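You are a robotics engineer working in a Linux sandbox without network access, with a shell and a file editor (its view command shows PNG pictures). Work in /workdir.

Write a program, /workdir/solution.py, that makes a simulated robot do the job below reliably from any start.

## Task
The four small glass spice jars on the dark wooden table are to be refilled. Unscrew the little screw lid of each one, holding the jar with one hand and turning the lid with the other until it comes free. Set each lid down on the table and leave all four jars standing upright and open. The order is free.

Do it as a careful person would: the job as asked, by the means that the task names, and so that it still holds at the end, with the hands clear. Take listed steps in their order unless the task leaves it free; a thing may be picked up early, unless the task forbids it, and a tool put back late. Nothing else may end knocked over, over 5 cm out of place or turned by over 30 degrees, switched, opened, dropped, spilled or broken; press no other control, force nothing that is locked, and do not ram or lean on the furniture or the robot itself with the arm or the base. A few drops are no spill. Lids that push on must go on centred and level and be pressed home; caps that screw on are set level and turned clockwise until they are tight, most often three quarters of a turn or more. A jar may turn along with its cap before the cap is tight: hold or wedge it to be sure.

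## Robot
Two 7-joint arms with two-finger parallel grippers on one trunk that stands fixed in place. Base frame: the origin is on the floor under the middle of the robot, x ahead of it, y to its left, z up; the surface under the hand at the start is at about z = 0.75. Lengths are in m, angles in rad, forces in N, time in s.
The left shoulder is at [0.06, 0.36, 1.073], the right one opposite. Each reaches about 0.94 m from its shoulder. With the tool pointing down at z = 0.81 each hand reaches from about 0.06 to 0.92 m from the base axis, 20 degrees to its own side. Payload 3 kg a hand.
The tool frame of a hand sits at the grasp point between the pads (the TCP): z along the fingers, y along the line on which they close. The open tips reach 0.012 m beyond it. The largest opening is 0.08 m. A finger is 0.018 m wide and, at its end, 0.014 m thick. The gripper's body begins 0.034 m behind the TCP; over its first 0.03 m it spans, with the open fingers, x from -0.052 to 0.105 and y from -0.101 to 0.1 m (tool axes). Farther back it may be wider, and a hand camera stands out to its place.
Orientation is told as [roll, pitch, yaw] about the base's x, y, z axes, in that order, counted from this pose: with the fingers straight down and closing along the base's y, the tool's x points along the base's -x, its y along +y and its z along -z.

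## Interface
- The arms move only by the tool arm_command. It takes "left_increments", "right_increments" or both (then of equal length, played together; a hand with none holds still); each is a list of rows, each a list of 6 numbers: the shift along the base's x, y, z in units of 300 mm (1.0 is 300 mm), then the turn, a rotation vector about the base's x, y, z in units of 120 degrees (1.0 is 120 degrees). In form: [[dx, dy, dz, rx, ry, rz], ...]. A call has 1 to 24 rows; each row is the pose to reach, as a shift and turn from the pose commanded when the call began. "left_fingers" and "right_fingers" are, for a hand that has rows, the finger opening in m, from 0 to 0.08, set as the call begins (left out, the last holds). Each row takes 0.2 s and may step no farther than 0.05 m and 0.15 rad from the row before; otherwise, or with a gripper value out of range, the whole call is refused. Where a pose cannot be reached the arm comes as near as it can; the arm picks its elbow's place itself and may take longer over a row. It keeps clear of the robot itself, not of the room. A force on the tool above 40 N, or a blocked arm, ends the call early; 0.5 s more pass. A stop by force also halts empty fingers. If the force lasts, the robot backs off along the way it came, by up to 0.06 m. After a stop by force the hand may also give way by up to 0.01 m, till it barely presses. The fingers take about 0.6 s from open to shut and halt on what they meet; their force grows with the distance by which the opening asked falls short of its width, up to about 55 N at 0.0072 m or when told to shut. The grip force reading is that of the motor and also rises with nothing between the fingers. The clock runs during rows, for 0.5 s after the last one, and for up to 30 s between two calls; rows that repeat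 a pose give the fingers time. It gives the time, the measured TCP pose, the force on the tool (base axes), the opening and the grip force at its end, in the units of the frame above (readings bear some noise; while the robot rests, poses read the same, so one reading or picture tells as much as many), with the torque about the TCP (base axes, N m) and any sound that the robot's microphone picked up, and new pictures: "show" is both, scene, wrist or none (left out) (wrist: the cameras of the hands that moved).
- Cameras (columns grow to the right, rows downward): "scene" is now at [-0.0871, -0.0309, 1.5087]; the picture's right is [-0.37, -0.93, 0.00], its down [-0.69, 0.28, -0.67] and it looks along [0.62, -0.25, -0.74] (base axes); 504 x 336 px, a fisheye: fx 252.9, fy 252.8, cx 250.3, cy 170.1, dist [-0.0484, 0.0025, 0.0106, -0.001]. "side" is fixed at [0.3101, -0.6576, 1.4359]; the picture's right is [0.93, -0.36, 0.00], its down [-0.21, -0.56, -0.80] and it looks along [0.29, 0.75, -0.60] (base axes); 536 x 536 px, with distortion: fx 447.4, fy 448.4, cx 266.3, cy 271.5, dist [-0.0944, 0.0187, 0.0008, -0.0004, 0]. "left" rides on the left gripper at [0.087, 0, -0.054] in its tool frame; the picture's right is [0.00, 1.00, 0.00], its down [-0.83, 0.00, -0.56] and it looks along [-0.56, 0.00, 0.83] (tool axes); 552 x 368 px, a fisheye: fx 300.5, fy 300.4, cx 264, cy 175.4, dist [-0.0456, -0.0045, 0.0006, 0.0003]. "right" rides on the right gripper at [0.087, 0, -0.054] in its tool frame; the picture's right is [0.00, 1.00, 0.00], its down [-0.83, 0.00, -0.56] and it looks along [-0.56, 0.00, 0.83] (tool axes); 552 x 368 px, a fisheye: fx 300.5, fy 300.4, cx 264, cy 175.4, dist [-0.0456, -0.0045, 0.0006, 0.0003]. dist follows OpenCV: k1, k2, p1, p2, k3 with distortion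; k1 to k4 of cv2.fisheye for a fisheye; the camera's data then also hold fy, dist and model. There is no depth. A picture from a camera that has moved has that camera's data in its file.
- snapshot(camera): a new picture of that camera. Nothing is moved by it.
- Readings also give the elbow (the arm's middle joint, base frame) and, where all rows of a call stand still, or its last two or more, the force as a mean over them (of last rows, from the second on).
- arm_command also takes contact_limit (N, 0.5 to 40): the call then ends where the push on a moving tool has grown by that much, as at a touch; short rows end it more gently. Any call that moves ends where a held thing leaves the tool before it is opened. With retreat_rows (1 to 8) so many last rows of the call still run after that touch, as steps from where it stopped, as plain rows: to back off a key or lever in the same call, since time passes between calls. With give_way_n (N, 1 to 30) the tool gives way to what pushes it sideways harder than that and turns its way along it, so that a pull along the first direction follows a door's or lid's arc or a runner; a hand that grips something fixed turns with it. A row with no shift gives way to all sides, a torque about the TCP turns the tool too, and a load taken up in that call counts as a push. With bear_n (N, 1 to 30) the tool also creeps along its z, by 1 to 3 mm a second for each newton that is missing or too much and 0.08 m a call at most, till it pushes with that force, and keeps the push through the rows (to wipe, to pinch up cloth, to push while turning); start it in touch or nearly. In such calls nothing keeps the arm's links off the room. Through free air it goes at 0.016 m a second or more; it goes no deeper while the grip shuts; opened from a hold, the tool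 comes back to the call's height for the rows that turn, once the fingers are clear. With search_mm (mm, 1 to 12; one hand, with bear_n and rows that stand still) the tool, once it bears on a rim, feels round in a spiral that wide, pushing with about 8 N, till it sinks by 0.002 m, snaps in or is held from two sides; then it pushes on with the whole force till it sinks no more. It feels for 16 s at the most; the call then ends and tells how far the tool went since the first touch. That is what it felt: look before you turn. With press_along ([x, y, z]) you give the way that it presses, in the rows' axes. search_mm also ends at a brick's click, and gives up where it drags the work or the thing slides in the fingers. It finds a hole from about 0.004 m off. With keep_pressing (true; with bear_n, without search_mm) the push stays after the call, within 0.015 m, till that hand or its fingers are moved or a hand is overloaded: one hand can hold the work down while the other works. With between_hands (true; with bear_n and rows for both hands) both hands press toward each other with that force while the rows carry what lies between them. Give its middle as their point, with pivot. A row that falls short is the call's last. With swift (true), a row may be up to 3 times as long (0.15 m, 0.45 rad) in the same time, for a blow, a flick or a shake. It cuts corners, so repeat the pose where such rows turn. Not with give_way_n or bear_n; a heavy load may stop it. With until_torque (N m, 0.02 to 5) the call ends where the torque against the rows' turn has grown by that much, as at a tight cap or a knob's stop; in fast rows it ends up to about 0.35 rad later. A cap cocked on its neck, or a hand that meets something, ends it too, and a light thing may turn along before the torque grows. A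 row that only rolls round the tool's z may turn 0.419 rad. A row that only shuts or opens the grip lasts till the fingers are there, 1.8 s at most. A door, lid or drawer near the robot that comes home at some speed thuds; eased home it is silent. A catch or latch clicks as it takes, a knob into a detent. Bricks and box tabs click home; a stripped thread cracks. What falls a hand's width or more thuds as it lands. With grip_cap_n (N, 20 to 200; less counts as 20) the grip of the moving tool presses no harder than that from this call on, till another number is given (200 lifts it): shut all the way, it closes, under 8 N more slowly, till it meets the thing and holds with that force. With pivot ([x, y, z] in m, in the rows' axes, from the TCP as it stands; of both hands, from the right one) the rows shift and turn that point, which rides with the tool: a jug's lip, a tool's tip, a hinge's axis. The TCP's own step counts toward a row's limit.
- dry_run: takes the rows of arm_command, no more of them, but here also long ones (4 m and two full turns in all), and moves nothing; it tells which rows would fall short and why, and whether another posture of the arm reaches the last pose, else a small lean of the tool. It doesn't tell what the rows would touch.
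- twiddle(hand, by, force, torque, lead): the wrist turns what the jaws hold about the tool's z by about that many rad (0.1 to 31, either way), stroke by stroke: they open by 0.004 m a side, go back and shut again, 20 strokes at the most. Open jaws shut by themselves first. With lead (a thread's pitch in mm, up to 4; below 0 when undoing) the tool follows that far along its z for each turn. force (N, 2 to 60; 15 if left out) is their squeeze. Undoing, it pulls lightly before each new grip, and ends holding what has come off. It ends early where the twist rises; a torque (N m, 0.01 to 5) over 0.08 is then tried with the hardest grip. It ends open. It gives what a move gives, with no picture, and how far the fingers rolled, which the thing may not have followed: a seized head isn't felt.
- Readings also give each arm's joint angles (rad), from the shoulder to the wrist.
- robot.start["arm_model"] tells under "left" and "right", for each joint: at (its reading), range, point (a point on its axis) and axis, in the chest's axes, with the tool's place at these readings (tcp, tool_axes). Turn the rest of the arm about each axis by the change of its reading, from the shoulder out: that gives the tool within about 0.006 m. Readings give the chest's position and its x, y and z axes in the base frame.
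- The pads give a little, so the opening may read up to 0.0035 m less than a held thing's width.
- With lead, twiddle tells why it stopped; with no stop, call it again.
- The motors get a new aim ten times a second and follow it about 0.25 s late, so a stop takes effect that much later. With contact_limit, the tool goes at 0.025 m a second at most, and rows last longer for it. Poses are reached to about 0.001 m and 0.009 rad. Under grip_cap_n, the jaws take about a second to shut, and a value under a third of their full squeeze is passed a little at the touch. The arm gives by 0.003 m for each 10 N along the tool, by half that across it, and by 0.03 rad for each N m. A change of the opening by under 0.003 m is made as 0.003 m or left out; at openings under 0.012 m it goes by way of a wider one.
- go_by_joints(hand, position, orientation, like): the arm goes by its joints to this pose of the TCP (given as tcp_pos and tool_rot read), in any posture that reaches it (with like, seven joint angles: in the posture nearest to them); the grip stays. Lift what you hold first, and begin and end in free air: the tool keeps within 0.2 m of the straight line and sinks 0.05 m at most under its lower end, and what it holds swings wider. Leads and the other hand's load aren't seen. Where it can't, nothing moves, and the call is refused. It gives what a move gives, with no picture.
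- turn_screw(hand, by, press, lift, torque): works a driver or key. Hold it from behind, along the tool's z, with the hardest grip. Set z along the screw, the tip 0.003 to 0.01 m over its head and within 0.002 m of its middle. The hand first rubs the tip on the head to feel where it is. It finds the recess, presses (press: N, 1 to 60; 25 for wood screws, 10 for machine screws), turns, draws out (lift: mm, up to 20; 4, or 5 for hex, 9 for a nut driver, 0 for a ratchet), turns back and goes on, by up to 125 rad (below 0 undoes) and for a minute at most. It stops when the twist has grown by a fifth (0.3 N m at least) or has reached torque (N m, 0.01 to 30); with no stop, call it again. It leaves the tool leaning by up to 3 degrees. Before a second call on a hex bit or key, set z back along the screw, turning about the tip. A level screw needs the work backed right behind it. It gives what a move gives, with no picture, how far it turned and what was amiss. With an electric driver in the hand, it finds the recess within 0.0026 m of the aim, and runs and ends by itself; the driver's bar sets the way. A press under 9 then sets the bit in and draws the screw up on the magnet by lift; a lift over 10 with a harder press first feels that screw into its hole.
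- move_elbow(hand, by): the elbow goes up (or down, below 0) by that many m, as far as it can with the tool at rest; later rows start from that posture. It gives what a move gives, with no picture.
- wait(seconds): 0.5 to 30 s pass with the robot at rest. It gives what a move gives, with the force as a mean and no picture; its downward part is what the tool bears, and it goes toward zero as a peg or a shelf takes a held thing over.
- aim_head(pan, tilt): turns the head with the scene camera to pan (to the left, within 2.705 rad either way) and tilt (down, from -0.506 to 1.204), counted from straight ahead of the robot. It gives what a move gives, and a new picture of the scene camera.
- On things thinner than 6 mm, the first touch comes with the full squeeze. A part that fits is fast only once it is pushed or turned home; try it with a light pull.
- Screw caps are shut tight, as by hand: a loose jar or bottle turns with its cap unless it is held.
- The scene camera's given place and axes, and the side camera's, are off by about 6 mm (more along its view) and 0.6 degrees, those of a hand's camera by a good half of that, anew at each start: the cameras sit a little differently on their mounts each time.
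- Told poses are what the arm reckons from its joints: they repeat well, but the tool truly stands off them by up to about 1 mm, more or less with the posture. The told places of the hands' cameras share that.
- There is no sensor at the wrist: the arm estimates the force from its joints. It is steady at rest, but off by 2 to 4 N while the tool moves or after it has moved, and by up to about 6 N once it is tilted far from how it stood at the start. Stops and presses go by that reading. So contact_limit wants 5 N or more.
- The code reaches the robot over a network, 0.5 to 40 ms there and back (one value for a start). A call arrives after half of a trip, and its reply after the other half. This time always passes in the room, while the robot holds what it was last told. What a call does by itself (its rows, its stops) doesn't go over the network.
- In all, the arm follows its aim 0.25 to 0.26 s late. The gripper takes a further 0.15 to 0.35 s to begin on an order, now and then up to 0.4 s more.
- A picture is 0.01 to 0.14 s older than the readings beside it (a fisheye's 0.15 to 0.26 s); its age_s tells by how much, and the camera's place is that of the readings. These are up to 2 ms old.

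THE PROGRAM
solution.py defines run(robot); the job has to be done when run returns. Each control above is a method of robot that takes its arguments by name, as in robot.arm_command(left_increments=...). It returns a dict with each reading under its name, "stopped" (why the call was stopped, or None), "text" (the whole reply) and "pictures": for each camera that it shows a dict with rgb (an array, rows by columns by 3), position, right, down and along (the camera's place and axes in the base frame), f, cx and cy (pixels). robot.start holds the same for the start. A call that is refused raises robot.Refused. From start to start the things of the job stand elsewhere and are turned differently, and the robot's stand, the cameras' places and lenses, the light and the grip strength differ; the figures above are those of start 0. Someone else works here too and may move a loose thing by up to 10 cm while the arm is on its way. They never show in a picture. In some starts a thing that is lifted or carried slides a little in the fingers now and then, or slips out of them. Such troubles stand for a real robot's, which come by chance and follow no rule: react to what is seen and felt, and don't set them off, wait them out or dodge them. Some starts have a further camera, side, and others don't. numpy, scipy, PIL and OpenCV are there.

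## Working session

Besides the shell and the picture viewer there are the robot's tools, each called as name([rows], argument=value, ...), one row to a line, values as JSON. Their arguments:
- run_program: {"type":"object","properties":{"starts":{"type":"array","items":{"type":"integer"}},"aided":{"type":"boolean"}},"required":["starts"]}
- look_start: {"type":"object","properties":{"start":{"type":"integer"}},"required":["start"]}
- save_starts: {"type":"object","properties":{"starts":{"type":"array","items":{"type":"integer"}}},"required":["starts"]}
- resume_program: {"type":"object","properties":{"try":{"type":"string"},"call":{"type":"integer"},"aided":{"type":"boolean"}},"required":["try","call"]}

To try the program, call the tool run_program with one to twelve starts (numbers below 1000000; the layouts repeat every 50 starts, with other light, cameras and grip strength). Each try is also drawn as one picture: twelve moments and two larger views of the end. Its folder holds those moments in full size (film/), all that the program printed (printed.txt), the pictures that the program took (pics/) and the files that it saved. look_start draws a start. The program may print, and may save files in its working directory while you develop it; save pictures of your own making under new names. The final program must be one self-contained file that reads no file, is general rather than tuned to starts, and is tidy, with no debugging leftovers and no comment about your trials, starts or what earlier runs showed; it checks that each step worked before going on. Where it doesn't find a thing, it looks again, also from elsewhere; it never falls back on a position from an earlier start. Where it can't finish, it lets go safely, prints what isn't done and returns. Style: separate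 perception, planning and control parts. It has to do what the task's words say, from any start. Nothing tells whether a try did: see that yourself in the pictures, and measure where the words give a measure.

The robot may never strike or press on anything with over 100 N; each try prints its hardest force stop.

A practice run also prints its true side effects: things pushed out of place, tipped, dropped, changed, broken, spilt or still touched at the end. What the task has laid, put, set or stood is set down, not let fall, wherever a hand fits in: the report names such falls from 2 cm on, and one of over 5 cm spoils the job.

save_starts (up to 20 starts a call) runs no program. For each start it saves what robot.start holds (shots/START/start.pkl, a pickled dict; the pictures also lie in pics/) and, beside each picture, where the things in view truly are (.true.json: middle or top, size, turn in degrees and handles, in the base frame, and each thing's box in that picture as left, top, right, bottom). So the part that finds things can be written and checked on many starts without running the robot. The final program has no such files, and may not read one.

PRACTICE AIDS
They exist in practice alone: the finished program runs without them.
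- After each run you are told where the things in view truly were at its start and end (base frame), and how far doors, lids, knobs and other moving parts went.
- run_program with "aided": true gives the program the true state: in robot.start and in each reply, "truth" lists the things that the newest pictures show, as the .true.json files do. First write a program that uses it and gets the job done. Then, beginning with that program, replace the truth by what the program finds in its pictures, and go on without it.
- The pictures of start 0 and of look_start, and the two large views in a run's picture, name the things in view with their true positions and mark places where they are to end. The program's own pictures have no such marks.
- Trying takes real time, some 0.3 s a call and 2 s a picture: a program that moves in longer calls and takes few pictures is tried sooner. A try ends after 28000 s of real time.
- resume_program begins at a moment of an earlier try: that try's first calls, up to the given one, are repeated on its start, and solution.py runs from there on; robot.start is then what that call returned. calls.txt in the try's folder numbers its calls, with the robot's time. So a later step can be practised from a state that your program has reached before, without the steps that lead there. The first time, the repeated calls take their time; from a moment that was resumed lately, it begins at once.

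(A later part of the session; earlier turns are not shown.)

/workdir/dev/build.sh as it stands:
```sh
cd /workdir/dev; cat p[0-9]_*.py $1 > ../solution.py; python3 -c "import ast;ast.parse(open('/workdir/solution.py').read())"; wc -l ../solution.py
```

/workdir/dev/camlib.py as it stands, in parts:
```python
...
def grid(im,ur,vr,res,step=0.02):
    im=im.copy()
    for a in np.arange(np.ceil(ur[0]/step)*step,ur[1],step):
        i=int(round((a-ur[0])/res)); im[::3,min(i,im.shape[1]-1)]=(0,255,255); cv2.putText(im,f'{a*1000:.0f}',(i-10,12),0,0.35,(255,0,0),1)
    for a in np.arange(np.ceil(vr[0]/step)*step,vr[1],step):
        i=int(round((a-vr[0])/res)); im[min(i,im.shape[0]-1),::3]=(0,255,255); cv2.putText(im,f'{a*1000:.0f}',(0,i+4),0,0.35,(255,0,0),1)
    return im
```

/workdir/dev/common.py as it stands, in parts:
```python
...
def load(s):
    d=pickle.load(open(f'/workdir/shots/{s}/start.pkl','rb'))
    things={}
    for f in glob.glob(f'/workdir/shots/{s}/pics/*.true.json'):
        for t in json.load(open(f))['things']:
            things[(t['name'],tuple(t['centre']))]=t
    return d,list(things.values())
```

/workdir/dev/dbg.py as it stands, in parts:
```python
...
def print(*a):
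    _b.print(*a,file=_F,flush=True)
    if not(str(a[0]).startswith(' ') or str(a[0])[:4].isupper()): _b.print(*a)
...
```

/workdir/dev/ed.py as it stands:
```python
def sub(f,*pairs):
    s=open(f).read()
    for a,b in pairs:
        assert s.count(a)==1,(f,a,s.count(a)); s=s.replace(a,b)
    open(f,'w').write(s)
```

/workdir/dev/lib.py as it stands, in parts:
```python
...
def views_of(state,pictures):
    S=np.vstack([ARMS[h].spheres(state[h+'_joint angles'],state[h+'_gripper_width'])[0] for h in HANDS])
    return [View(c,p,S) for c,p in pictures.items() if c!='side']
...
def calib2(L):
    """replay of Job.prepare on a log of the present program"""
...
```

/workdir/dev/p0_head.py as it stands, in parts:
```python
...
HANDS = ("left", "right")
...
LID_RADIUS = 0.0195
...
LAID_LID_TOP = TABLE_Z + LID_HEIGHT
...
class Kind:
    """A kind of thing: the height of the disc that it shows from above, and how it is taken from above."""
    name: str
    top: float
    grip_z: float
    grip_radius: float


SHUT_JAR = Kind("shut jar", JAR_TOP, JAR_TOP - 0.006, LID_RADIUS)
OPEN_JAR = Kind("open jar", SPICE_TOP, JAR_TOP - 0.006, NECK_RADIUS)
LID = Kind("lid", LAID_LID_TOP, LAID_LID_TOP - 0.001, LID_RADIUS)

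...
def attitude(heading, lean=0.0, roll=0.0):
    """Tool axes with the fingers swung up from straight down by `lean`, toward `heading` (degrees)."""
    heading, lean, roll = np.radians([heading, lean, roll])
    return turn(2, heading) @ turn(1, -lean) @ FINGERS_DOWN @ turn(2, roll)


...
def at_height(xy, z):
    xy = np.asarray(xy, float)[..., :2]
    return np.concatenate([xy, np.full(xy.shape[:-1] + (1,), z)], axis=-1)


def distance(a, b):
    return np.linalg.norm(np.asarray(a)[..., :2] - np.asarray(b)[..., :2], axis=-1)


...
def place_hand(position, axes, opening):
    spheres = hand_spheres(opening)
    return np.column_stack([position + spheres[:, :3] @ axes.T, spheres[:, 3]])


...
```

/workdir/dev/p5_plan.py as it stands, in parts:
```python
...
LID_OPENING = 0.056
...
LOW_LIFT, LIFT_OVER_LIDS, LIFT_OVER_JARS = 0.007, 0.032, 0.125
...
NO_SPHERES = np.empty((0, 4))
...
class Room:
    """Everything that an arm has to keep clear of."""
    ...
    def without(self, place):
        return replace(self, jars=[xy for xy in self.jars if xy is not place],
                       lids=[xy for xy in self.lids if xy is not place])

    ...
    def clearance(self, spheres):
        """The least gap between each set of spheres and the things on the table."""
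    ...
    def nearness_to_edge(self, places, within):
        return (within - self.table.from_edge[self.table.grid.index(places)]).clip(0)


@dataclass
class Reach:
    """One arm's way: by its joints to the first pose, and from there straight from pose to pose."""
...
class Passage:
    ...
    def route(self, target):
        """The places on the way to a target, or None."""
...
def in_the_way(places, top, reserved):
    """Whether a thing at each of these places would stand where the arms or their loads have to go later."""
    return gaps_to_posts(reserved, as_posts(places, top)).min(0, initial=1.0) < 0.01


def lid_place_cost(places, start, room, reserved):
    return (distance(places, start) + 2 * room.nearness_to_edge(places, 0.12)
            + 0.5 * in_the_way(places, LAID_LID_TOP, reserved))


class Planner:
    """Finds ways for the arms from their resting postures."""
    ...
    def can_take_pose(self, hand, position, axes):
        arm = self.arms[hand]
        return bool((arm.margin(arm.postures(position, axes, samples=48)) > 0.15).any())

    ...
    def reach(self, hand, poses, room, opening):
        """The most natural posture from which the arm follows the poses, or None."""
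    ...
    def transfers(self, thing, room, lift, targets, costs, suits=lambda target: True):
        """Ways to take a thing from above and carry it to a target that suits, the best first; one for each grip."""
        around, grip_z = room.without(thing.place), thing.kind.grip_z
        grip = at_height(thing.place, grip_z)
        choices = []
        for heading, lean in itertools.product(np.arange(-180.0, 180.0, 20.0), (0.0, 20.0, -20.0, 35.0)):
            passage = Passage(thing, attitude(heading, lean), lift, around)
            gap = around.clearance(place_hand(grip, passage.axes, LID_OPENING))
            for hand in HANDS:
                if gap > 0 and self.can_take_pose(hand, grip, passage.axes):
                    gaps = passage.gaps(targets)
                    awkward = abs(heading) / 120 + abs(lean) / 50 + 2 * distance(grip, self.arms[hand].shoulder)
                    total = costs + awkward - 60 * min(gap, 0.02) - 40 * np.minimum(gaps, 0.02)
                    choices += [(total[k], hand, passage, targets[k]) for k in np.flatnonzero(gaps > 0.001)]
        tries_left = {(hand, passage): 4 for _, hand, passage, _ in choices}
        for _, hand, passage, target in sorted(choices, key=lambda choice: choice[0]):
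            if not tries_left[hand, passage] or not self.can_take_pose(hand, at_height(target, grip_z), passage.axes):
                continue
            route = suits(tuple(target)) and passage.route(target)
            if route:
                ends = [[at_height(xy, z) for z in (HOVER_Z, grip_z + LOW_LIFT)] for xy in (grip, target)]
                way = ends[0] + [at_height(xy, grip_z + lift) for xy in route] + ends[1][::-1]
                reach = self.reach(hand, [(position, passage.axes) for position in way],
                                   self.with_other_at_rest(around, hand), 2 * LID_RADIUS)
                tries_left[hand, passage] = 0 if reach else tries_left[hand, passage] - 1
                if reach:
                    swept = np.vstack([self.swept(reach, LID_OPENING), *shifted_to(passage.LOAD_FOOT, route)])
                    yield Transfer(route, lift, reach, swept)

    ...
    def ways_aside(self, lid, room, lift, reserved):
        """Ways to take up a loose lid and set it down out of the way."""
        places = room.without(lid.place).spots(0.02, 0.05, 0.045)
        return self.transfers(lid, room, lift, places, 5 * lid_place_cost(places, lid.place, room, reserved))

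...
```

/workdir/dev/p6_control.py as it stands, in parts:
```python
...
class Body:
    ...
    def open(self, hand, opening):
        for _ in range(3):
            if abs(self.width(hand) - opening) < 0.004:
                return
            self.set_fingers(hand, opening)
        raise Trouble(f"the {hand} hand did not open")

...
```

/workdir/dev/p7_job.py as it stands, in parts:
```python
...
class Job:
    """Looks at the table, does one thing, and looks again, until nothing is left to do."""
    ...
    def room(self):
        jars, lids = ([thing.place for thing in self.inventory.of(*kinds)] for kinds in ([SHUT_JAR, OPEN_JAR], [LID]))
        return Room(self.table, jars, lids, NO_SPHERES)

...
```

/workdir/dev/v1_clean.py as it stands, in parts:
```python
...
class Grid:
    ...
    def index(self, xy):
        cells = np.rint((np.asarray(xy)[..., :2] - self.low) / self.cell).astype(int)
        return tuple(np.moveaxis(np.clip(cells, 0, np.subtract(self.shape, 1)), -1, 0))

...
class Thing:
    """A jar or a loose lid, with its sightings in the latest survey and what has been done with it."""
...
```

run_program(starts=[316,321,322,324,325,327,329,330,332,333,335,337])

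```text
start 316: the program ran to its end; ended at 517 s after 317 calls; force stops 0; side effects: none; picture: runs/024_start316/film.png
truly, at the start (base frame, m): spice jar middle [0.417, 0.193, 0.8], turned 10.0 degrees; spice jar middle [0.388, -0.06, 0.8], turned 122.0 degrees; spice jar middle [0.779, 0.035, 0.8], turned 27.0 degrees; spice jar middle [0.687, -0.01, 0.8], turned -93.0 degrees; lid middle [0.417, 0.193, 0.844], turned 10.0 degrees; lid middle [0.388, -0.06, 0.844], turned 122.0 degrees; lid middle [0.687, -0.01, 0.844], turned -93.0 degrees; pumpkin middle [0.488, 0.462, 0.837], turned -87.0 degrees; lid middle [0.779, 0.035, 0.844], turned 27.0 degrees; walnut middle [0.868, -0.1, 0.771], turned -177.0 degrees; walnut middle [0.883, -0.146, 0.771], turned 33.0 degrees; walnut middle [0.865, -0.017, 0.772], turned -94.0 degrees
truly, at the end (base frame, m): spice jar middle [0.416, 0.193, 0.8], turned 10.0 degrees; spice jar middle [0.387, -0.06, 0.8], turned 125.0 degrees; spice jar middle [0.774, 0.036, 0.8], turned 26.0 degrees; spice jar middle [0.684, -0.011, 0.8], turned -93.0 degrees; pumpkin middle [0.488, 0.462, 0.837], turned -87.0 degrees
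All four jars stand open, and their lids lie on the table.

start 321: the program ran to its end; ended at 416 s after 256 calls; force stops 0; side effects: none; picture: runs/024_start321/film.png
truly, at the start (base frame, m): spice jar middle [0.48, 0.125, 0.8], turned 74.0 degrees; spice jar middle [0.561, -0.255, 0.8], turned 111.0 degrees; spice jar middle [0.495, -0.042, 0.8], turned -58.0 degrees; spice jar middle [0.625, -0.183, 0.8], turned 121.0 degrees; lid middle [0.561, -0.255, 0.844], turned 111.0 degrees; lid middle [0.48, 0.125, 0.844], turned 74.0 degrees; lid middle [0.625, -0.183, 0.844], turned 121.0 degrees; lid middle [0.495, -0.042, 0.844], turned -58.0 degrees; pumpkin middle [0.544, 0.479, 0.837], turned -88.0 degrees; quince middle [0.896, 0.248, 0.795], turned -171.0 degrees; quince middle [0.892, 0.344, 0.797], turned -155.0 degrees
truly, at the end (base frame, m): spice jar middle [0.48, 0.125, 0.8], turned 84.0 degrees; spice jar middle [0.561, -0.255, 0.8], turned 111.0 degrees; spice jar middle [0.495, -0.042, 0.8], turned -56.0 degrees; spice jar middle [0.626, -0.184, 0.8], turned 124.0 degrees
All four jars stand open, and their lids lie on the table.

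start 322: the program ran to its end; ended at 640 s after 391 calls; force stops 0; side effects: none; picture: runs/024_start322/film.png
truly, at the start (base frame, m): spice jar middle [0.429, 0.051, 0.8], turned -121.0 degrees; spice jar middle [0.507, 0.004, 0.8], turned -79.0 degrees; spice jar middle [0.668, 0.338, 0.8], turned 110.0 degrees; spice jar middle [0.743, 0.027, 0.8], turned -44.0 degrees; lid middle [0.507, 0.004, 0.844], turned -79.0 degrees; lid middle [0.429, 0.051, 0.844], turned -121.0 degrees; pumpkin middle [0.497, 0.414, 0.837], turned -91.0 degrees; lid middle [0.668, 0.338, 0.844], turned 110.0 degrees; lid middle [0.743, 0.027, 0.844], turned -44.0 degrees; walnut middle [0.835, -0.094, 0.772], turned -99.0 degrees; walnut middle [0.832, -0.176, 0.771], turned 179.0 degrees; quince middle [0.837, 0.26, 0.797], turned -158.0 degrees; walnut middle [0.857, -0.053, 0.771], turned -79.0 degrees; quince middle [0.84, 0.354, 0.797], turned -56.0 degrees
truly, at the end (base frame, m): spice jar middle [0.429, 0.053, 0.8], turned -121.0 degrees; spice jar middle [0.507, 0.004, 0.8], turned -78.0 degrees; spice jar middle [0.69, 0.325, 0.8], turned 105.0 degrees; spice jar middle [0.744, 0.027, 0.8], turned -49.0 degrees; pumpkin middle [0.497, 0.414, 0.837], turned -91.0 degrees
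Looking again, because the left camera does not show the open jar at x = 0.38, y = 0.08.
All four jars stand open, and their lids lie on the table.

start 324: the program ran to its end; ended at 530 s after 325 calls; force stops 0; side effects: none; picture: runs/024_start324/film.png
truly, at the start (base frame, m): spice jar middle [0.495, 0.236, 0.8], turned -93.0 degrees; spice jar middle [0.586, -0.068, 0.8], turned -161.0 degrees; spice jar middle [0.429, 0.041, 0.8], turned 3.0 degrees; spice jar middle [0.718, -0.154, 0.8], turned 18.0 degrees; lid middle [0.495, 0.236, 0.844], turned -93.0 degrees; lid middle [0.586, -0.068, 0.844], turned -161.0 degrees; lid middle [0.429, 0.041, 0.844], turned 3.0 degrees; lid middle [0.718, -0.154, 0.844], turned 18.0 degrees; pumpkin middle [0.442, 0.448, 0.837], turned -88.0 degrees; quince middle [0.796, 0.22, 0.795], turned -170.0 degrees; quince middle [0.791, 0.316, 0.797], turned -154.0 degrees; quince middle [0.788, 0.41, 0.797], turned -52.0 degrees; walnut middle [0.813, -0.12, 0.771], turned -178.0 degrees; walnut middle [0.827, -0.166, 0.771], turned 32.0 degrees; walnut middle [0.811, -0.037, 0.772], turned -95.0 degrees; quince crate middle [0.836, 0.365, 0.8], turned -88.0 degrees
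truly, at the end (base frame, m): spice jar middle [0.494, 0.237, 0.8], turned -86.0 degrees; spice jar middle [0.587, -0.07, 0.8], turned -161.0 degrees; spice jar middle [0.43, 0.04, 0.8], turned 2.0 degrees; spice jar middle [0.706, -0.154, 0.8], turned 17.0 degrees; pumpkin middle [0.442, 0.448, 0.837], turned -88.0 degrees
All four jars stand open, and their lids lie on the table.

start 325: the program ran to its end; ended at 470 s after 290 calls; force stops 0; side effects: none; picture: runs/024_start325/film.png
truly, at the start (base frame, m): spice jar middle [0.575, -0.045, 0.8], turned 179.0 degrees; spice jar middle [0.414, -0.242, 0.8], turned 150.0 degrees; spice jar middle [0.569, 0.291, 0.8], turned -137.0 degrees; spice jar middle [0.529, 0.066, 0.8], turned 77.0 degrees; lid middle [0.569, 0.291, 0.844], turned -137.0 degrees; lid middle [0.529, 0.066, 0.844], turned 77.0 degrees; lid middle [0.414, -0.242, 0.844], turned 150.0 degrees; pumpkin middle [0.486, 0.462, 0.837], turned -89.0 degrees; lid middle [0.575, -0.045, 0.844], turned 179.0 degrees; quince middle [0.836, 0.227, 0.795], turned -172.0 degrees; walnut middle [0.861, -0.159, 0.771], turned 31.0 degrees; quince middle [0.833, 0.323, 0.797], turned -155.0 degrees; walnut middle [0.847, -0.113, 0.771], turned -179.0 degrees
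truly, at the end (base frame, m): spice jar middle [0.577, -0.048, 0.8], turned -176.0 degrees; spice jar middle [0.414, -0.242, 0.8], turned 150.0 degrees; spice jar middle [0.571, 0.284, 0.8], turned -137.0 degrees; spice jar middle [0.528, 0.065, 0.8], turned 78.0 degrees; pumpkin middle [0.486, 0.462, 0.837], turned -89.0 degrees
All four jars stand open, and their lids lie on the table.

start 327: the program ran to its end; ended at 582 s after 356 calls; force stops 0; side effects: none; picture: runs/024_start327/film.png
truly, at the start (base frame, m): spice jar middle [0.382, 0.156, 0.8], turned 72.0 degrees; spice jar middle [0.368, -0.115, 0.8], turned 176.0 degrees; spice jar middle [0.728, 0.004, 0.8], turned 76.0 degrees; spice jar middle [0.685, -0.196, 0.8], turned 86.0 degrees; lid middle [0.368, -0.115, 0.844], turned 176.0 degrees; lid middle [0.685, -0.196, 0.844], turned 86.0 degrees; lid middle [0.728, 0.004, 0.844], turned 76.0 degrees; lid middle [0.382, 0.156, 0.844], turned 72.0 degrees; quince middle [0.829, 0.177, 0.795], turned -178.0 degrees; quince middle [0.837, 0.273, 0.797], turned -162.0 degrees; pumpkin middle [0.51, 0.453, 0.837], turned -96.0 degrees; walnut middle [0.833, -0.04, 0.771], turned -84.0 degrees; quince middle [0.922, 0.168, 0.797], turned -27.0 degrees; walnut middle [0.808, -0.079, 0.772], turned -103.0 degrees; walnut middle [0.799, -0.161, 0.771], turned 174.0 degrees; quince middle [0.847, 0.367, 0.797], turned -60.0 degrees
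truly, at the end (base frame, m): spice jar middle [0.381, 0.155, 0.8], turned 73.0 degrees; spice jar middle [0.37, -0.118, 0.8], turned 177.0 degrees; spice jar middle [0.715, 0.003, 0.8], turned 75.0 degrees; spice jar middle [0.684, -0.196, 0.8], turned 85.0 degrees; pumpkin middle [0.51, 0.453, 0.837], turned -96.0 degrees
All four jars stand open, and their lids lie on the table.

start 329: the program ran to its end; ended at 473 s after 290 calls; force stops 0; side effects: none; picture: runs/024_start329/film.png
truly, at the start (base frame, m): spice jar middle [0.522, 0.089, 0.8], turned 103.0 degrees; spice jar middle [0.506, -0.221, 0.8], turned -150.0 degrees; spice jar middle [0.582, -0.025, 0.8], turned -84.0 degrees; spice jar middle [0.656, 0.11, 0.8], turned 136.0 degrees; lid middle [0.506, -0.221, 0.844], turned -150.0 degrees; lid middle [0.522, 0.089, 0.844], turned 103.0 degrees; lid middle [0.582, -0.025, 0.844], turned -84.0 degrees; lid middle [0.656, 0.11, 0.844], turned 136.0 degrees; pumpkin middle [0.545, 0.44, 0.837], turned -90.0 degrees; walnut middle [0.906, -0.189, 0.771], turned 29.0 degrees; walnut middle [0.894, -0.142, 0.771], turned -180.0 degrees; walnut middle [0.894, -0.059, 0.772], turned -97.0 degrees; walnut middle [0.931, -0.112, 0.771], turned 29.0 degrees; walnut middle [0.95, -0.157, 0.771], turned -171.0 degrees; walnut middle [0.936, -0.062, 0.771], turned -170.0 degrees; walnut middle [0.915, -0.017, 0.771], turned -78.0 degrees
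truly, at the end (base frame, m): spice jar middle [0.521, 0.089, 0.8], turned 103.0 degrees; spice jar middle [0.505, -0.222, 0.8], turned -151.0 degrees; spice jar middle [0.582, -0.026, 0.8], turned -84.0 degrees; spice jar middle [0.658, 0.11, 0.8], turned 135.0 degrees
All four jars stand open, and their lids lie on the table.

start 330: the program ran to its end; ended at 566 s after 348 calls; force stops 0; side effects: none; picture: runs/024_start330/film.png
truly, at the start (base frame, m): spice jar middle [0.505, -0.039, 0.8], turned -62.0 degrees; spice jar middle [0.535, 0.246, 0.8], turned -56.0 degrees; spice jar middle [0.67, 0.29, 0.8], turned 175.0 degrees; spice jar middle [0.732, -0.077, 0.8], turned -173.0 degrees; lid middle [0.732, -0.077, 0.844], turned -173.0 degrees; lid middle [0.535, 0.246, 0.844], turned -56.0 degrees; lid middle [0.505, -0.039, 0.844], turned -62.0 degrees; lid middle [0.67, 0.29, 0.844], turned 175.0 degrees; walnut middle [0.814, -0.098, 0.771], turned 179.0 degrees; pumpkin middle [0.48, 0.492, 0.837], turned -91.0 degrees; walnut middle [0.826, -0.145, 0.771], turned 28.0 degrees; walnut middle [0.817, -0.016, 0.772], turned -99.0 degrees; walnut middle [0.852, -0.069, 0.771], turned 27.0 degrees; walnut middle [0.87, -0.115, 0.771], turned -172.0 degrees; walnut middle [0.859, -0.019, 0.771], turned -172.0 degrees; walnut crate middle [0.879, -0.036, 0.785], turned -91.0 degrees
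truly, at the end (base frame, m): spice jar middle [0.5, -0.038, 0.8], turned -61.0 degrees; spice jar middle [0.531, 0.247, 0.8], turned -57.0 degrees; spice jar middle [0.667, 0.289, 0.8], turned 175.0 degrees; spice jar middle [0.718, -0.077, 0.8], turned -170.0 degrees
Looking again, because the lid slid out of the right hand.
Not done: the lid at x = 0.74, y = -0.16 lies where it fell.

start 332: the program ran to its end; ended at 478 s after 291 calls; force stops 0; side effects: none; picture: runs/024_start332/film.png
truly, at the start (base frame, m): spice jar middle [0.41, -0.162, 0.8], turned 96.0 degrees; spice jar middle [0.557, -0.11, 0.8], turned 176.0 degrees; spice jar middle [0.731, 0.077, 0.8], turned -52.0 degrees; spice jar middle [0.637, -0.034, 0.8], turned -32.0 degrees; lid middle [0.41, -0.162, 0.844], turned 96.0 degrees; lid middle [0.731, 0.077, 0.844], turned -52.0 degrees; lid middle [0.557, -0.11, 0.844], turned 176.0 degrees; lid middle [0.637, -0.034, 0.844], turned -32.0 degrees; quince middle [0.851, 0.324, 0.795], turned -169.0 degrees; pumpkin middle [0.493, 0.546, 0.837], turned -87.0 degrees; walnut middle [0.871, 0.067, 0.772], turned -94.0 degrees
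truly, at the end (base frame, m): spice jar middle [0.409, -0.162, 0.8], turned 95.0 degrees; spice jar middle [0.557, -0.11, 0.8], turned 176.0 degrees; spice jar middle [0.735, 0.077, 0.8], turned -55.0 degrees; spice jar middle [0.639, -0.032, 0.8], turned -31.0 degrees
All four jars stand open, and their lids lie on the table.

start 333: the program ran to its end; ended at 542 s after 325 calls; force stops 0; side effects: none; picture: runs/024_start333/film.png
truly, at the start (base frame, m): spice jar middle [0.435, 0.217, 0.8], turned 104.0 degrees; spice jar middle [0.627, -0.255, 0.8], turned 6.0 degrees; spice jar middle [0.544, 0.011, 0.8], turned -92.0 degrees; spice jar middle [0.811, -0.001, 0.8], turned 137.0 degrees; lid middle [0.627, -0.255, 0.844], turned 6.0 degrees; lid middle [0.435, 0.217, 0.844], turned 104.0 degrees; lid middle [0.544, 0.011, 0.844], turned -92.0 degrees; lid middle [0.811, -0.001, 0.844], turned 137.0 degrees; quince middle [0.892, 0.302, 0.795], turned -166.0 degrees; pumpkin middle [0.52, 0.502, 0.837], turned -83.0 degrees; quince middle [0.879, 0.397, 0.797], turned -150.0 degrees; walnut middle [0.941, 0.091, 0.771], turned -71.0 degrees; quince middle [0.868, 0.491, 0.797], turned -48.0 degrees; quince middle [0.984, 0.312, 0.797], turned -14.0 degrees; walnut middle [0.98, 0.14, 0.772], turned 75.0 degrees
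truly, at the end (base frame, m): spice jar middle [0.435, 0.217, 0.8], turned 103.0 degrees; spice jar middle [0.626, -0.257, 0.8], turned 7.0 degrees; spice jar middle [0.544, 0.01, 0.8], turned -93.0 degrees; spice jar middle [0.81, -0.002, 0.8], turned 137.0 degrees
All four jars stand open, and their lids lie on the table.

start 335: the program ran to its end; ended at 468 s after 282 calls; force stops 1, the hardest at 40 N; side effects: none; picture: runs/024_start335/film.png
truly, at the start (base frame, m): spice jar middle [0.637, 0.134, 0.8], turned 97.0 degrees; spice jar middle [0.581, -0.249, 0.8], turned 4.0 degrees; spice jar middle [0.488, 0.23, 0.8], turned -24.0 degrees; spice jar middle [0.537, -0.025, 0.8], turned 27.0 degrees; lid middle [0.581, -0.249, 0.844], turned 4.0 degrees; lid middle [0.488, 0.23, 0.844], turned -24.0 degrees; lid middle [0.637, 0.134, 0.844], turned 97.0 degrees; pumpkin middle [0.535, 0.488, 0.837], turned -93.0 degrees; lid middle [0.537, -0.025, 0.844], turned 27.0 degrees; walnut middle [0.856, -0.162, 0.771], turned 26.0 degrees; walnut middle [0.846, -0.115, 0.771], turned 176.0 degrees; walnut middle [0.901, -0.134, 0.771], turned -174.0 degrees; walnut middle [0.885, -0.087, 0.771], turned 25.0 degrees; walnut middle [0.852, -0.032, 0.772], turned -101.0 degrees; walnut middle [0.932, -0.101, 0.771], turned 14.0 degrees; walnut middle [0.957, -0.152, 0.772], turned 115.0 degrees
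truly, at the end (base frame, m): spice jar middle [0.637, 0.134, 0.8], turned 97.0 degrees; spice jar middle [0.581, -0.249, 0.8], turned 4.0 degrees; spice jar middle [0.488, 0.23, 0.8], turned -25.0 degrees; spice jar middle [0.537, -0.025, 0.8], turned 27.0 degrees
Looking again, because the left hand did not arrive: stopped in row 1 (left hand): the force on the tool passed its limit at 40 N (the readings are from after the stop); the commanded pose is now the measured one.
All four jars stand open, and their lids lie on the table.

start 337: the program ran to its end; ended at 490 s after 297 calls; force stops 1, the hardest at 40 N; side effects: none; picture: runs/024_start337/film.png
truly, at the start (base frame, m): spice jar middle [0.573, -0.061, 0.8], turned -27.0 degrees; spice jar middle [0.399, -0.045, 0.8], turned 70.0 degrees; spice jar middle [0.663, -0.124, 0.8], turned -115.0 degrees; spice jar middle [0.65, -0.034, 0.8], turned -172.0 degrees; lid middle [0.573, -0.061, 0.844], turned -27.0 degrees; lid middle [0.65, -0.034, 0.844], turned -172.0 degrees; lid middle [0.399, -0.045, 0.844], turned 70.0 degrees; lid middle [0.663, -0.124, 0.844], turned -115.0 degrees; quince middle [0.816, 0.284, 0.795], turned -168.0 degrees; pumpkin middle [0.452, 0.496, 0.837], turned -85.0 degrees; walnut middle [0.842, 0.028, 0.772], turned -92.0 degrees; walnut middle [0.859, 0.071, 0.771], turned -73.0 degrees; quince middle [0.806, 0.379, 0.797], turned -152.0 degrees; walnut middle [0.899, 0.119, 0.772], turned 73.0 degrees
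truly, at the end (base frame, m): spice jar middle [0.575, -0.062, 0.8], turned -28.0 degrees; spice jar middle [0.396, -0.046, 0.8], turned 69.0 degrees; spice jar middle [0.663, -0.124, 0.8], turned -115.0 degrees; spice jar middle [0.651, -0.033, 0.8], turned -172.0 degrees; pumpkin middle [0.452, 0.496, 0.837], turned -85.0 degrees
All four jars stand open, and their lids lie on the table.
```

View /workdir/runs/024_start330/film.png

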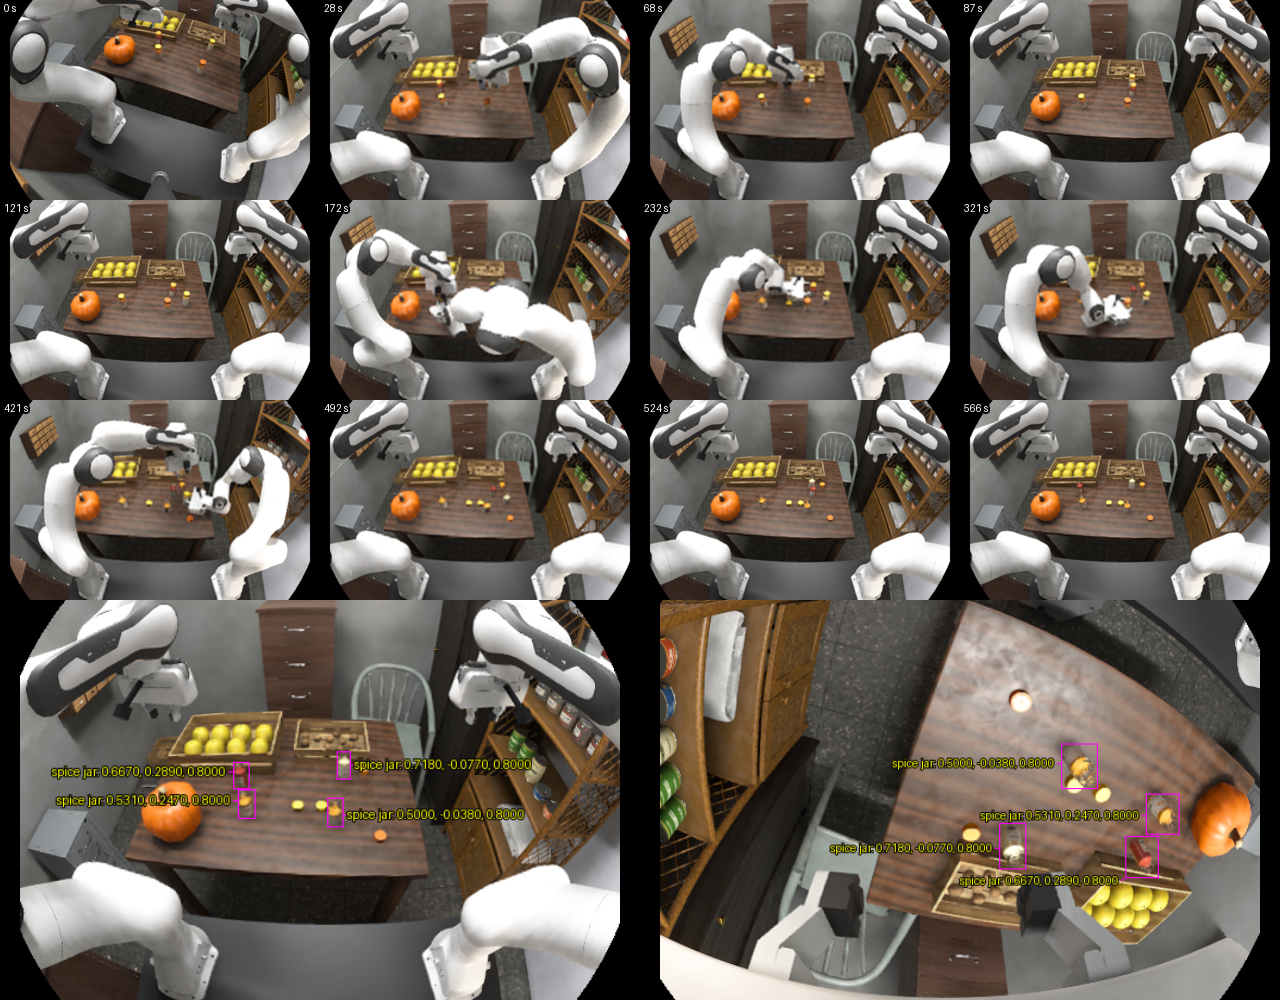

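```bash
cd /workdir/runs; grep "OPEN_JAR\|TRANSFER\|SURVEY\|lay_lid\|Looking" 024_start330/trace.txt | cut -c1-230 | sed -E 's/ F=.* w=/ w=/; s/ oF=.*ow=[0-9.]+//'; python3 ../dev/pulls.py 024 | head -8; grep -B3 "stopped in row 1.*40 N" 024_start335/trace.txt | cut -c1-150 | head -4; grep -h "40 N" 024_start337/trace.txt | cut -c1-150
```

```text
SURVEY t=6 P[[0.48, 0.48, 0.11]] S[0.678, 0.283]3:1.37 S[0.543, 0.24]3:1.28 S[0.51, -0.046]3:1.18 S[0.737, -0.086]2:0.70
SURVEY t=23 P[[0.48, 0.48, 0.11]] S[0.671, 0.289]3:1.37 S[0.537, 0.246]3:1.27 S[0.506, -0.039]3:1.20 S[0.732, -0.077]2:0.75
SURVEY t=39 P[[0.48, 0.48, 0.11]] S[0.67, 0.29]3:1.43 S[0.536, 0.246]3:1.28 S[0.505, -0.039]3:1.05 S[0.732, -0.077]2:0.68
TRANSFER left shut jar lift 0.007 [0.67, 0.29] -> [0.64, -0.08] z-axis [0.0, 0.0, -1.0]
SURVEY t=87 P[[0.48, 0.48, 0.11]] S[0.639, -0.08]3:1.81 S[0.535, 0.246]3:1.33 S[0.505, -0.038]3:1.19 S[0.732, -0.077]2:0.67
TRANSFER right shut jar lift 0.007 [0.732, -0.077] -> [0.56, -0.16] z-axis [0.0, 0.0, -1.0]
SURVEY t=121 P[[0.48, 0.48, 0.11]] S[0.64, -0.08]3:1.75 S[0.535, 0.246]3:1.27 S[0.505, -0.038]3:1.19 S[0.562, -0.159]3:1.55
OPEN_JAR [0.535, 0.246] holder right 30.0
    t=189.5 lay_lid_down arm l p=[0.5364, 0.2478, 0.8862] w=0.0391  
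    t=192.3 lay_lid_down arm l p=[0.56, 0.0805, 0.8863] w=0.0391  
    t=197.0 lay_lid_down arm l p=[0.5596, 0.08, 0.7798] w=0.0391  
    t=199.7 lay_lid_down arm l p=[0.5601, 0.08, 0.7644] w=0.039 stopped in row 11 (left hand): the force on the tool changed by as much as was asked; the commanded pose now li
SURVEY t=219 P[[0.48, 0.48, 0.11]] S[0.64, -0.08]3:1.76 O[0.532, 0.246]3:1.10 S[0.505, -0.039]3:1.13 S[0.562, -0.159]3:1.56 L[0.559, 0.079]3:1.08
OPEN_JAR [0.64, -0.08] holder left -90.0
    t=283.9 lay_lid_down arm r p=[0.6392, -0.0806, 0.8862] w=0.0388  
    t=286.2 lay_lid_down arm r p=[0.7396, -0.22, 0.8863] w=0.0388  
    t=287.6 lay_lid_down arm r p=[0.7399, -0.2202, 0.86] w=0.0186 stopped in row 4 (right hand): the held thing left the tool; the commanded pose is now the measured one ['he
Looking again, because the lid slid out of the right hand.
SURVEY t=304 P[[0.48, 0.48, 0.11]] O[0.641, -0.08]3:1.16 O[0.533, 0.246]3:1.05 S[0.505, -0.039]3:1.08 S[0.562, -0.159]3:1.56 L[0.559, 0.079]3:1.12 L[0.743, -0.157]3:1.77
OPEN_JAR [0.505, -0.039] holder left -60.0
    t=370.8 lay_lid_down arm r p=[0.5056, -0.0395, 0.8858] w=0.0388  
    t=372.9 lay_lid_down arm r p=[0.4397, -0.18, 0.8859] w=0.0388  
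    t=377.6 lay_lid_down arm r p=[0.44, -0.1801, 0.7799] w=0.0386  
    t=380.3 lay_lid_down arm r p=[0.4401, -0.1802, 0.7643] w=0.0386 stopped in row 11 (right hand): the force on the tool changed by as much as was asked; the commanded pose n
SURVEY t=399 P[[0.48, 0.48, 0.11]] O[0.641, -0.081]3:1.17 O[0.533, 0.246]3:1.19 O[0.501, -0.039]3:1.13 S[0.562, -0.159]3:1.59 L[0.559, 0.079]3:1.10 L[0.743, -0.157]3:1.78 L[0.439, -0.179]2:0.77
OPEN_JAR [0.562, -0.159] holder right 70.0
    t=465.2 lay_lid_down arm l p=[0.5619, -0.1584, 0.8867] w=0.039  
    t=467.5 lay_lid_down arm l p=[0.5601, 0.0, 0.8858] w=0.039  
    t=472.2 lay_lid_down arm l p=[0.56, -0.0, 0.7799] w=0.039  
    t=474.8 lay_lid_down arm l p=[0.5607, -0.0007, 0.7646] w=0.039 stopped in row 11 (left hand): the force on the tool changed by as much as was asked; the commanded pose now
SURVEY t=492 P[[0.48, 0.48, 0.11]] O[0.64, -0.081]3:1.19 O[0.533, 0.246]3:1.08 O[0.501, -0.039]3:0.95 O[0.564, -0.162]3:0.84 L[0.559, 0.079]3:1.21 L[0.743, -0.158]3:1.79 L[0.439, -0.179]2:0.74 L[0.557, 0.002]3:1.05
TRANSFER right open jar lift 0.007 [0.564, -0.162] -> [0.718, -0.077] z-axis [0.0, 0.0, -1.0]
SURVEY t=524 P[[0.48, 0.48, 0.11]] O[0.64, -0.081]3:1.23 O[0.532, 0.247]3:1.05 O[0.501, -0.039]3:0.89 O[0.719, -0.076]3:0.83 L[0.559, 0.079]3:1.29 L[0.743, -0.158]3:1.57 L[0.439, -0.179]2:0.72 L[0.558, 0.002]3:1.10
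TRANSFER left open jar lift 0.007 [0.64, -0.081] -> [0.663, 0.29] z-axis [0.0, 0.0, -1.0]
SURVEY t=566 P[[0.48, 0.48, 0.11]] O[0.668, 0.288]3:1.17 O[0.532, 0.247]3:1.14 O[0.501, -0.039]3:0.93 O[0.719, -0.076]3:0.84 L[0.559, 0.079]3:1.23 L[0.743, -0.158]3:1.65 L[0.438, -0.179]2:0.74 L[0.557, 0.002]3:1.06
48 192
true rise [3.5 3.8 4.8 5.6 5.6] tension [-0.5 -0.3  0.3  1.8  2. ]
false rise [1.1 1.4 2.1 2.9 3.3] tension [2.4 4.2 4.6 6.8 8.7 9.5]
F 3.1 2.5 024_start332 127.6
F 1.6 4.2 024_start333 115.7
F 1.5 4.2 024_start335 428.2
F 1.9 4.3 024_start329 289.9
F 2.7 4.4 024_start332 107.3
    t=190.0 unscrew arm l p=[0.4908, 0.2282, 0.8506] F=[-0.2, 0.1, -1.3] Tz=-0.19 w=0.0384 oF=[-0.2, -1.1, 4.0] ow=0.0423  
    t=192.8 unscrew arm l p=[0.491, 0.2302, 0.8513] F=[-0.2, 5.9, -0.6] Tz=-0.02 w=0.0384 oF=[0.3, -4.6, 4.4] ow=0.0423  
    t=193.9 lid_lifts arm l p=[0.4905, 0.2304, 0.8533] F=[2.7, 6.9, -10.9] Tz=-0.21 w=0.0384 oF=[-1.5, -6.8, 8.6] ow=0.0423  
    t=194.8 lid_lifts arm l p=[0.4906, 0.2299, 0.8516] F=[-1.0, 1.5, 0.0] Tz=0.05 w=0.0384 oF=[0.5, 0.3, 0.6] ow=0.0423 stopped in row 1 (left hand): 
    t=246.8 lay_lid_down arm l p=[0.4399, 0.0601, 0.7645] F=[0.0, 0.1, 0.3] Tz=-0.07 w=0.0386 oF=[-1.3, -1.0, 2.6] ow=0.0421 stopped in row 10 (left h
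```

```bash
cd /workdir/dev; cat > /tmp/e.py <<'EOF'
from ed import sub
sub('p0_head.py',('''    grip_radius: float
''','''    grip_radius: float
    leans: tuple = (0.0, 20.0, -20.0, 35.0)
'''),
('''LAID_LID_TOP - 0.001, LID_RADIUS)''','''LAID_LID_TOP - 0.001, LID_RADIUS, leans=(0.0, 20.0, -20.0, 30.0, -45.0))'''))
sub('p5_plan.py',('(0.0, 20.0, -20.0, 35.0)):','thing.kind.leans):'),
('''    return (distance(places, start) + 2 * room.nearness_to_edge(places, 0.12)
            + 0.5 * in_the_way(places, LAID_LID_TOP, reserved))''',
'''    """A lid is best set down close by, with bare table around it, and out of the way."""
    return (distance(places, start) + 2 * room.nearness_to_edge(places, 0.15) + room.nearness_to_crates(places, 0.16)
            + 0.5 * in_the_way(places, LAID_LID_TOP, reserved))'''),
('''        return (within - self.table.from_edge[self.table.grid.index(places)]).clip(0)
''','''        return (within - self.table.from_edge[self.table.grid.index(places)]).clip(0)

    def nearness_to_crates(self, places, within):
        return (within - self.table.from_crates[self.table.grid.index(places)]).clip(0)
'''))
EOF
PYTHONPATH=. python3 /tmp/e.py; cat > t_330.py <<'EOF'
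from lib import *
import pickle,time
L=pickle.load(open('../runs/024_start330/log.pkl','rb'))
K,T,vw,i=calib2(L)
P=Planner(ARMS,{h:np.array(L[0]['state'][h+'_joint angles']) for h in HANDS})
jars=list(map(np.array,[[0.641, -0.08],[0.533, 0.246],[0.505, -0.039],[0.562, -0.159]])); lid=Thing(LID,np.array([0.743,-0.157]))
R=Room(T,jars,[np.array([0.559,0.079]),lid.place],NO_SPHERES)
print(T.from_crates[T.grid.index(lid.place)])
for lean in LID.leans+(-55,):
    print(lean,[(int(h),round(float(g),4),[P.can_take_pose(x,at_height(lid.place,LID.grip_z),attitude(h,lean)) for x in HANDS]) for h in np.arange(-180,180,20.) if (g:=R.without(lid.place).clearance(place_hand(at_height(lid.place,LID.grip_z),attitude(h,lean),LID_OPENING)))>-0.012])
t=time.time()
for p in itertools.islice(P.ways_aside(lid,R,LOW_LIFT,NO_SPHERES),3): print(p.reach.hand,p.route[-1],p.reach.poses[0][1][:,2].round(2))
print(time.time()-t)
EOF
python3 t_330.py; grep " 30[34]\.[0-9] s" ../runs/024_start330/calls.txt
```

```text
0.035
0.0 []
20.0 [(40, -0.0105, [False, True])]
-20.0 []
30.0 [(-20, -0.011, [True, True]), (0, -0.0076, [True, True]), (40, -0.0099, [False, True])]
-45.0 [(-140, -0.0079, [False, True])]
-55 [(-140, -0.0076, [False, True])]
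0.029343605041503906
189 303.6 s wait
190 303.7 s snapshot
191 303.7 s snapshot
192 303.7 s snapshot
```

```bash
cd /workdir/dev; cat > e9.py <<'EOF'

_oj=Job.open_jar; _N=[0]
def _oj2(self,jar,plan):
    _oj(self,jar,plan); _N[0]+=1
    object.__setattr__(LID,'leans',(-45.0,) if _N[0]%2 else (30.0,))
    self.inventory.things[-1].set_down=False
Job.open_jar=_oj2
EOF
sh build.sh "dbg.py e9.py"
```

```text
1638 ../solution.py
```

run_program(starts=[338,339], aided=true)

```text
start 338: the program ran to its end; ended at 540 s after 340 calls; force stops 0; side effects: none; picture: runs/025_start338/film.png
truly, at the start (base frame, m): spice jar middle [0.565, 0.098, 0.8], turned -87.0 degrees; spice jar middle [0.357, 0.208, 0.8], turned -1.0 degrees; spice jar middle [0.632, 0.122, 0.8], turned 54.0 degrees; spice jar middle [0.501, -0.044, 0.8], turned -121.0 degrees; pumpkin middle [0.455, 0.46, 0.837], turned -89.0 degrees; lid middle [0.501, -0.044, 0.844], turned -121.0 degrees; lid middle [0.632, 0.122, 0.844], turned 54.0 degrees; lid middle [0.357, 0.208, 0.844], turned -1.0 degrees; quince middle [0.8, 0.416, 0.797], turned -53.0 degrees; lid middle [0.565, 0.098, 0.844], turned -87.0 degrees; quince middle [0.801, 0.322, 0.797], turned -155.0 degrees; walnut middle [0.817, -0.114, 0.771], turned -179.0 degrees; walnut middle [0.83, -0.161, 0.771], turned 31.0 degrees; quince middle [0.797, 0.513, 0.797], turned 119.0 degrees; walnut middle [0.815, -0.032, 0.772], turned -96.0 degrees; walnut middle [0.853, -0.083, 0.771], turned 30.0 degrees
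truly, at the end (base frame, m): spice jar middle [0.564, 0.098, 0.8], turned -84.0 degrees; spice jar middle [0.357, 0.207, 0.8], turned -3.0 degrees; spice jar middle [0.634, 0.122, 0.8], turned 53.0 degrees; spice jar middle [0.501, -0.045, 0.8], turned -122.0 degrees; pumpkin middle [0.455, 0.46, 0.837], turned -89.0 degrees
Looking again, because the lid slid out of the left hand.
Not done: the lid at x = 0.64, y = -0.04 lies where it fell.

start 339: the program ran to its end; ended at 646 s after 396 calls; force stops 0; side effects: none; picture: runs/025_start339/film.png
truly, at the start (base frame, m): spice jar middle [0.578, 0.064, 0.8], turned 159.0 degrees; spice jar middle [0.624, -0.049, 0.8], turned -68.0 degrees; spice jar middle [0.698, 0.111, 0.8], turned -18.0 degrees; spice jar middle [0.718, -0.131, 0.8], turned -36.0 degrees; lid middle [0.578, 0.064, 0.844], turned 159.0 degrees; lid middle [0.718, -0.131, 0.844], turned -36.0 degrees; lid middle [0.698, 0.111, 0.844], turned -18.0 degrees; lid middle [0.624, -0.049, 0.844], turned -68.0 degrees; pumpkin middle [0.541, 0.465, 0.837], turned -95.0 degrees; walnut middle [0.847, -0.192, 0.771], turned 25.0 degrees; walnut middle [0.839, -0.145, 0.771], turned 175.0 degrees; walnut middle [0.846, -0.063, 0.772], turned -102.0 degrees; walnut middle [0.878, -0.118, 0.771], turned 24.0 degrees; walnut middle [0.893, -0.165, 0.771], turned -175.0 degrees; quince middle [0.864, 0.194, 0.795], turned -178.0 degrees
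truly, at the end (base frame, m): spice jar middle [0.577, 0.063, 0.8], turned 158.0 degrees; spice jar middle [0.624, -0.049, 0.8], turned -67.0 degrees; spice jar middle [0.707, 0.111, 0.8], turned -18.0 degrees; spice jar middle [0.719, -0.131, 0.8], turned -34.0 degrees
All four jars stand open, and their lids lie on the table.
```

```bash
cd /workdir/runs; for s in 338 339; do echo == $s; grep "OPEN_JAR\|TRANSFER\|SIGHT.* lid \|left the tool\|Looking" 025_start$s/trace.txt | cut -c1-130; done;  grep SURVEY 025_start338/trace.txt | tail -5 | cut -c1-220; grep -B3 "left the tool" 025_start338/trace.txt | cut -c1-100
```

```text
== 338
TRANSFER left shut jar lift 0.007 [0.633, 0.121] -> [0.64, 0.04] z-axis [0.0, 0.0, -1.0]
OPEN_JAR [0.358, 0.209] holder right 40.0
TRANSFER left lid lift 0.007 [0.459, 0.202] -> [0.54, 0.22] z-axis [-0.66, -0.24, -0.71]
SIGHT left lid [0.4579, 0.2014] d=[-1.4, -0.7] q=0.90
OPEN_JAR [0.641, 0.039] holder right 90.0
TRANSFER left lid lift 0.007 [0.46, 0.023] -> [0.46, 0.02] z-axis [0.47, -0.17, -0.87]
SIGHT left lid [0.4615, 0.0214] d=[1.3, -1.1] q=0.85
OPEN_JAR [0.5, -0.044] holder right 70.0
    t=378.0 lay_lid_down arm l p=[0.6401, -0.12, 0.8384] F=[-4.5, -0.7, 0.5] Tz=0.23 w=0.0 oF=[1.1, -0.5, 0.9] ow=0.0414 stopped i
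Looking again, because the lid slid out of the left hand.
TRANSFER right lid lift 0.007 [0.64, -0.121] -> [0.64, -0.12] z-axis [0.5, 0.0, -0.87]
SIGHT right lid [0.6391, -0.1193] d=[-0.5, 1.8] q=0.85
OPEN_JAR [0.565, 0.097] holder right 0.0
TRANSFER left open jar lift 0.007 [0.642, 0.039] -> [0.633, 0.121] z-axis [0.0, 0.0, -1.0]
== 339
TRANSFER right shut jar lift 0.007 [0.717, -0.131] -> [0.68, -0.24] z-axis [0.0, 0.0, -1.0]
TRANSFER left shut jar lift 0.007 [0.699, 0.111] -> [0.6, 0.2] z-axis [0.0, 0.0, -1.0]
OPEN_JAR [0.685, -0.232] holder left -20.0
OPEN_JAR [0.601, 0.199] holder right -10.0
TRANSFER left lid lift 0.007 [0.66, 0.019] -> [0.66, 0.02] z-axis [-0.47, -0.17, -0.87]
SIGHT left lid [0.6607, 0.0184] d=[0.8, -0.4] q=0.84
TRANSFER left lid lift 0.007 [0.64, 0.121] -> [0.64, 0.12] z-axis [-0.5, -0.0, -0.87]
SIGHT left lid [0.6398, 0.121] d=[0.1, -0.5] q=0.76
OPEN_JAR [0.623, -0.049] holder right 50.0
TRANSFER left lid lift 0.007 [0.478, 0.122] -> [0.5, 0.12] z-axis [0.54, -0.45, -0.71]
SIGHT left lid [0.4782, 0.1216] d=[0.2, -0.6] q=0.89
OPEN_JAR [0.578, 0.064] holder right 20.0
TRANSFER left lid lift 0.007 [0.479, 0.217] -> [0.52, 0.22] z-axis [0.38, 0.32, -0.87]
SIGHT left lid [0.4787, 0.2179] d=[0.1, 0.7] q=0.55
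TRANSFER left open jar lift 0.007 [0.601, 0.201] -> [0.706, 0.111] z-axis [0.0, 0.0, -1.0]
TRANSFER right open jar lift 0.007 [0.685, -0.231] -> [0.717, -0.131] z-axis [0.0, 0.0, -1.0]
SURVEY t=306 P[[0.46, 0.46, 0.11]] O[0.64, 0.038]3:1.30 S[0.5, -0.044]3:2.03 O[0.358, 0.209]3:1.36 S[0.565, 0.097]3:1.49 L[0.542, 0.221]3:1.79 L[0.459, 0.021]3:1.72
SURVEY t=396 P[[0.46, 0.46, 0.11]] O[0.641, 0.039]3:1.29 O[0.501, -0.045]3:1.09 O[0.358, 0.209]3:1.39 S[0.565, 0.097]3:1.45 L[0.542, 0.221]3:1.71 L[0.459, 0.021]3:1.72 L[0.64, -0.121]3:2.11
SURVEY t=421 P[[0.46, 0.46, 0.11]] O[0.642, 0.039]3:1.28 O[0.501, -0.045]3:1.07 O[0.359, 0.209]3:1.37 S[0.565, 0.097]3:1.42 L[0.542, 0.221]3:1.75 L[0.459, 0.021]3:1.71 L[0.641, -0.121]3:2.08
SURVEY t=516 P[[0.46, 0.46, 0.11]] O[0.642, 0.039]3:1.31 O[0.5, -0.045]3:1.12 O[0.358, 0.209]3:1.38 O[0.563, 0.098]3:1.28 L[0.542, 0.221]3:1.76 L[0.459, 0.021]3:1.71 L[0.641, -0.121]3:2.05 L[0.643, -0.043]3:1.40
SURVEY t=540 P[[0.46, 0.46, 0.11]] O[0.637, 0.121]3:1.20 O[0.501, -0.045]3:1.06 O[0.358, 0.209]3:1.35 O[0.563, 0.098]3:1.31 L[0.542, 0.221]3:1.71 L[0.459, 0.021]3:1.71 L[0.641, -0.121]3:2.06 L[0.642, -0.043]2:0.92
LID_LIFTS True
    t=372.8 lay_lid_down arm l p=[0.5027, -0.046, 0.8863] F=[-0.2, 0.5, -2.1] Tz=-0.03 w=0.0391 oF=[
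    t=375.7 lay_lid_down arm l p=[0.6398, -0.1201, 0.8857] F=[-3.8, -1.4, -0.9] Tz=0.09 w=0.0391 oF=
    t=378.0 lay_lid_down arm l p=[0.6401, -0.12, 0.8384] F=[-4.5, -0.7, 0.5] Tz=0.23 w=0.0 oF=[1.1, 
```

```bash
cd /workdir/dev; sh build.sh; awk 'length>120' ../solution.py; grep -n -i "truth\|pickle\|TEST\|debug\|trial" ../solution.py; md5sum ../solution.py; cp ../solution.py v2_clean.py; head -12 ../solution.py; tail -11 ../solution.py
```

```text
1586 ../solution.py
700:    """A jar or a loose lid, with its sightings in the latest survey and what has been done with it."""
909:def shortest_routes(grid, cost, start):
948:        return grid, shortest_routes(grid, np.where(passable, cost, np.inf), self.start)
1180:    """Moves the robot, keeps its latest readings, and checks that each move arrived."""
1564:        """What the latest survey shows as not done."""
1869c83f8809fc79e723e9858f34eaa4  ../solution.py
"""Unscrew the four spice jars and set their lids down on the table.

One hand, held level with its camera up, grips a jar where it stands. The other hand, leaning
away from it, turns the lid in strokes until a light pull lifts it, and sets it down nearby.
A jar that both hands cannot get at is first carried, just above the table, to a place where
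they can, and is put back at the end. The table is surveyed after every step, so that a thing
that was moved is found again, and a lid that fell is taken up and set down properly.

Parts: models of the things and the robot, perception, planning, control, the job.
"""
import contextlib
import functools
                yield f"{thing} lies where it fell"


def run(robot):
    job = Job(robot)
    try:
        job.work()
    except Trouble as trouble:
        print(f"Stopped, because {trouble}.")
    shortfalls = "; ".join(job.shortfalls())
    print(f"Not done: {shortfalls}." if shortfalls else "All four jars stand open, and their lids lie on the table.")
```

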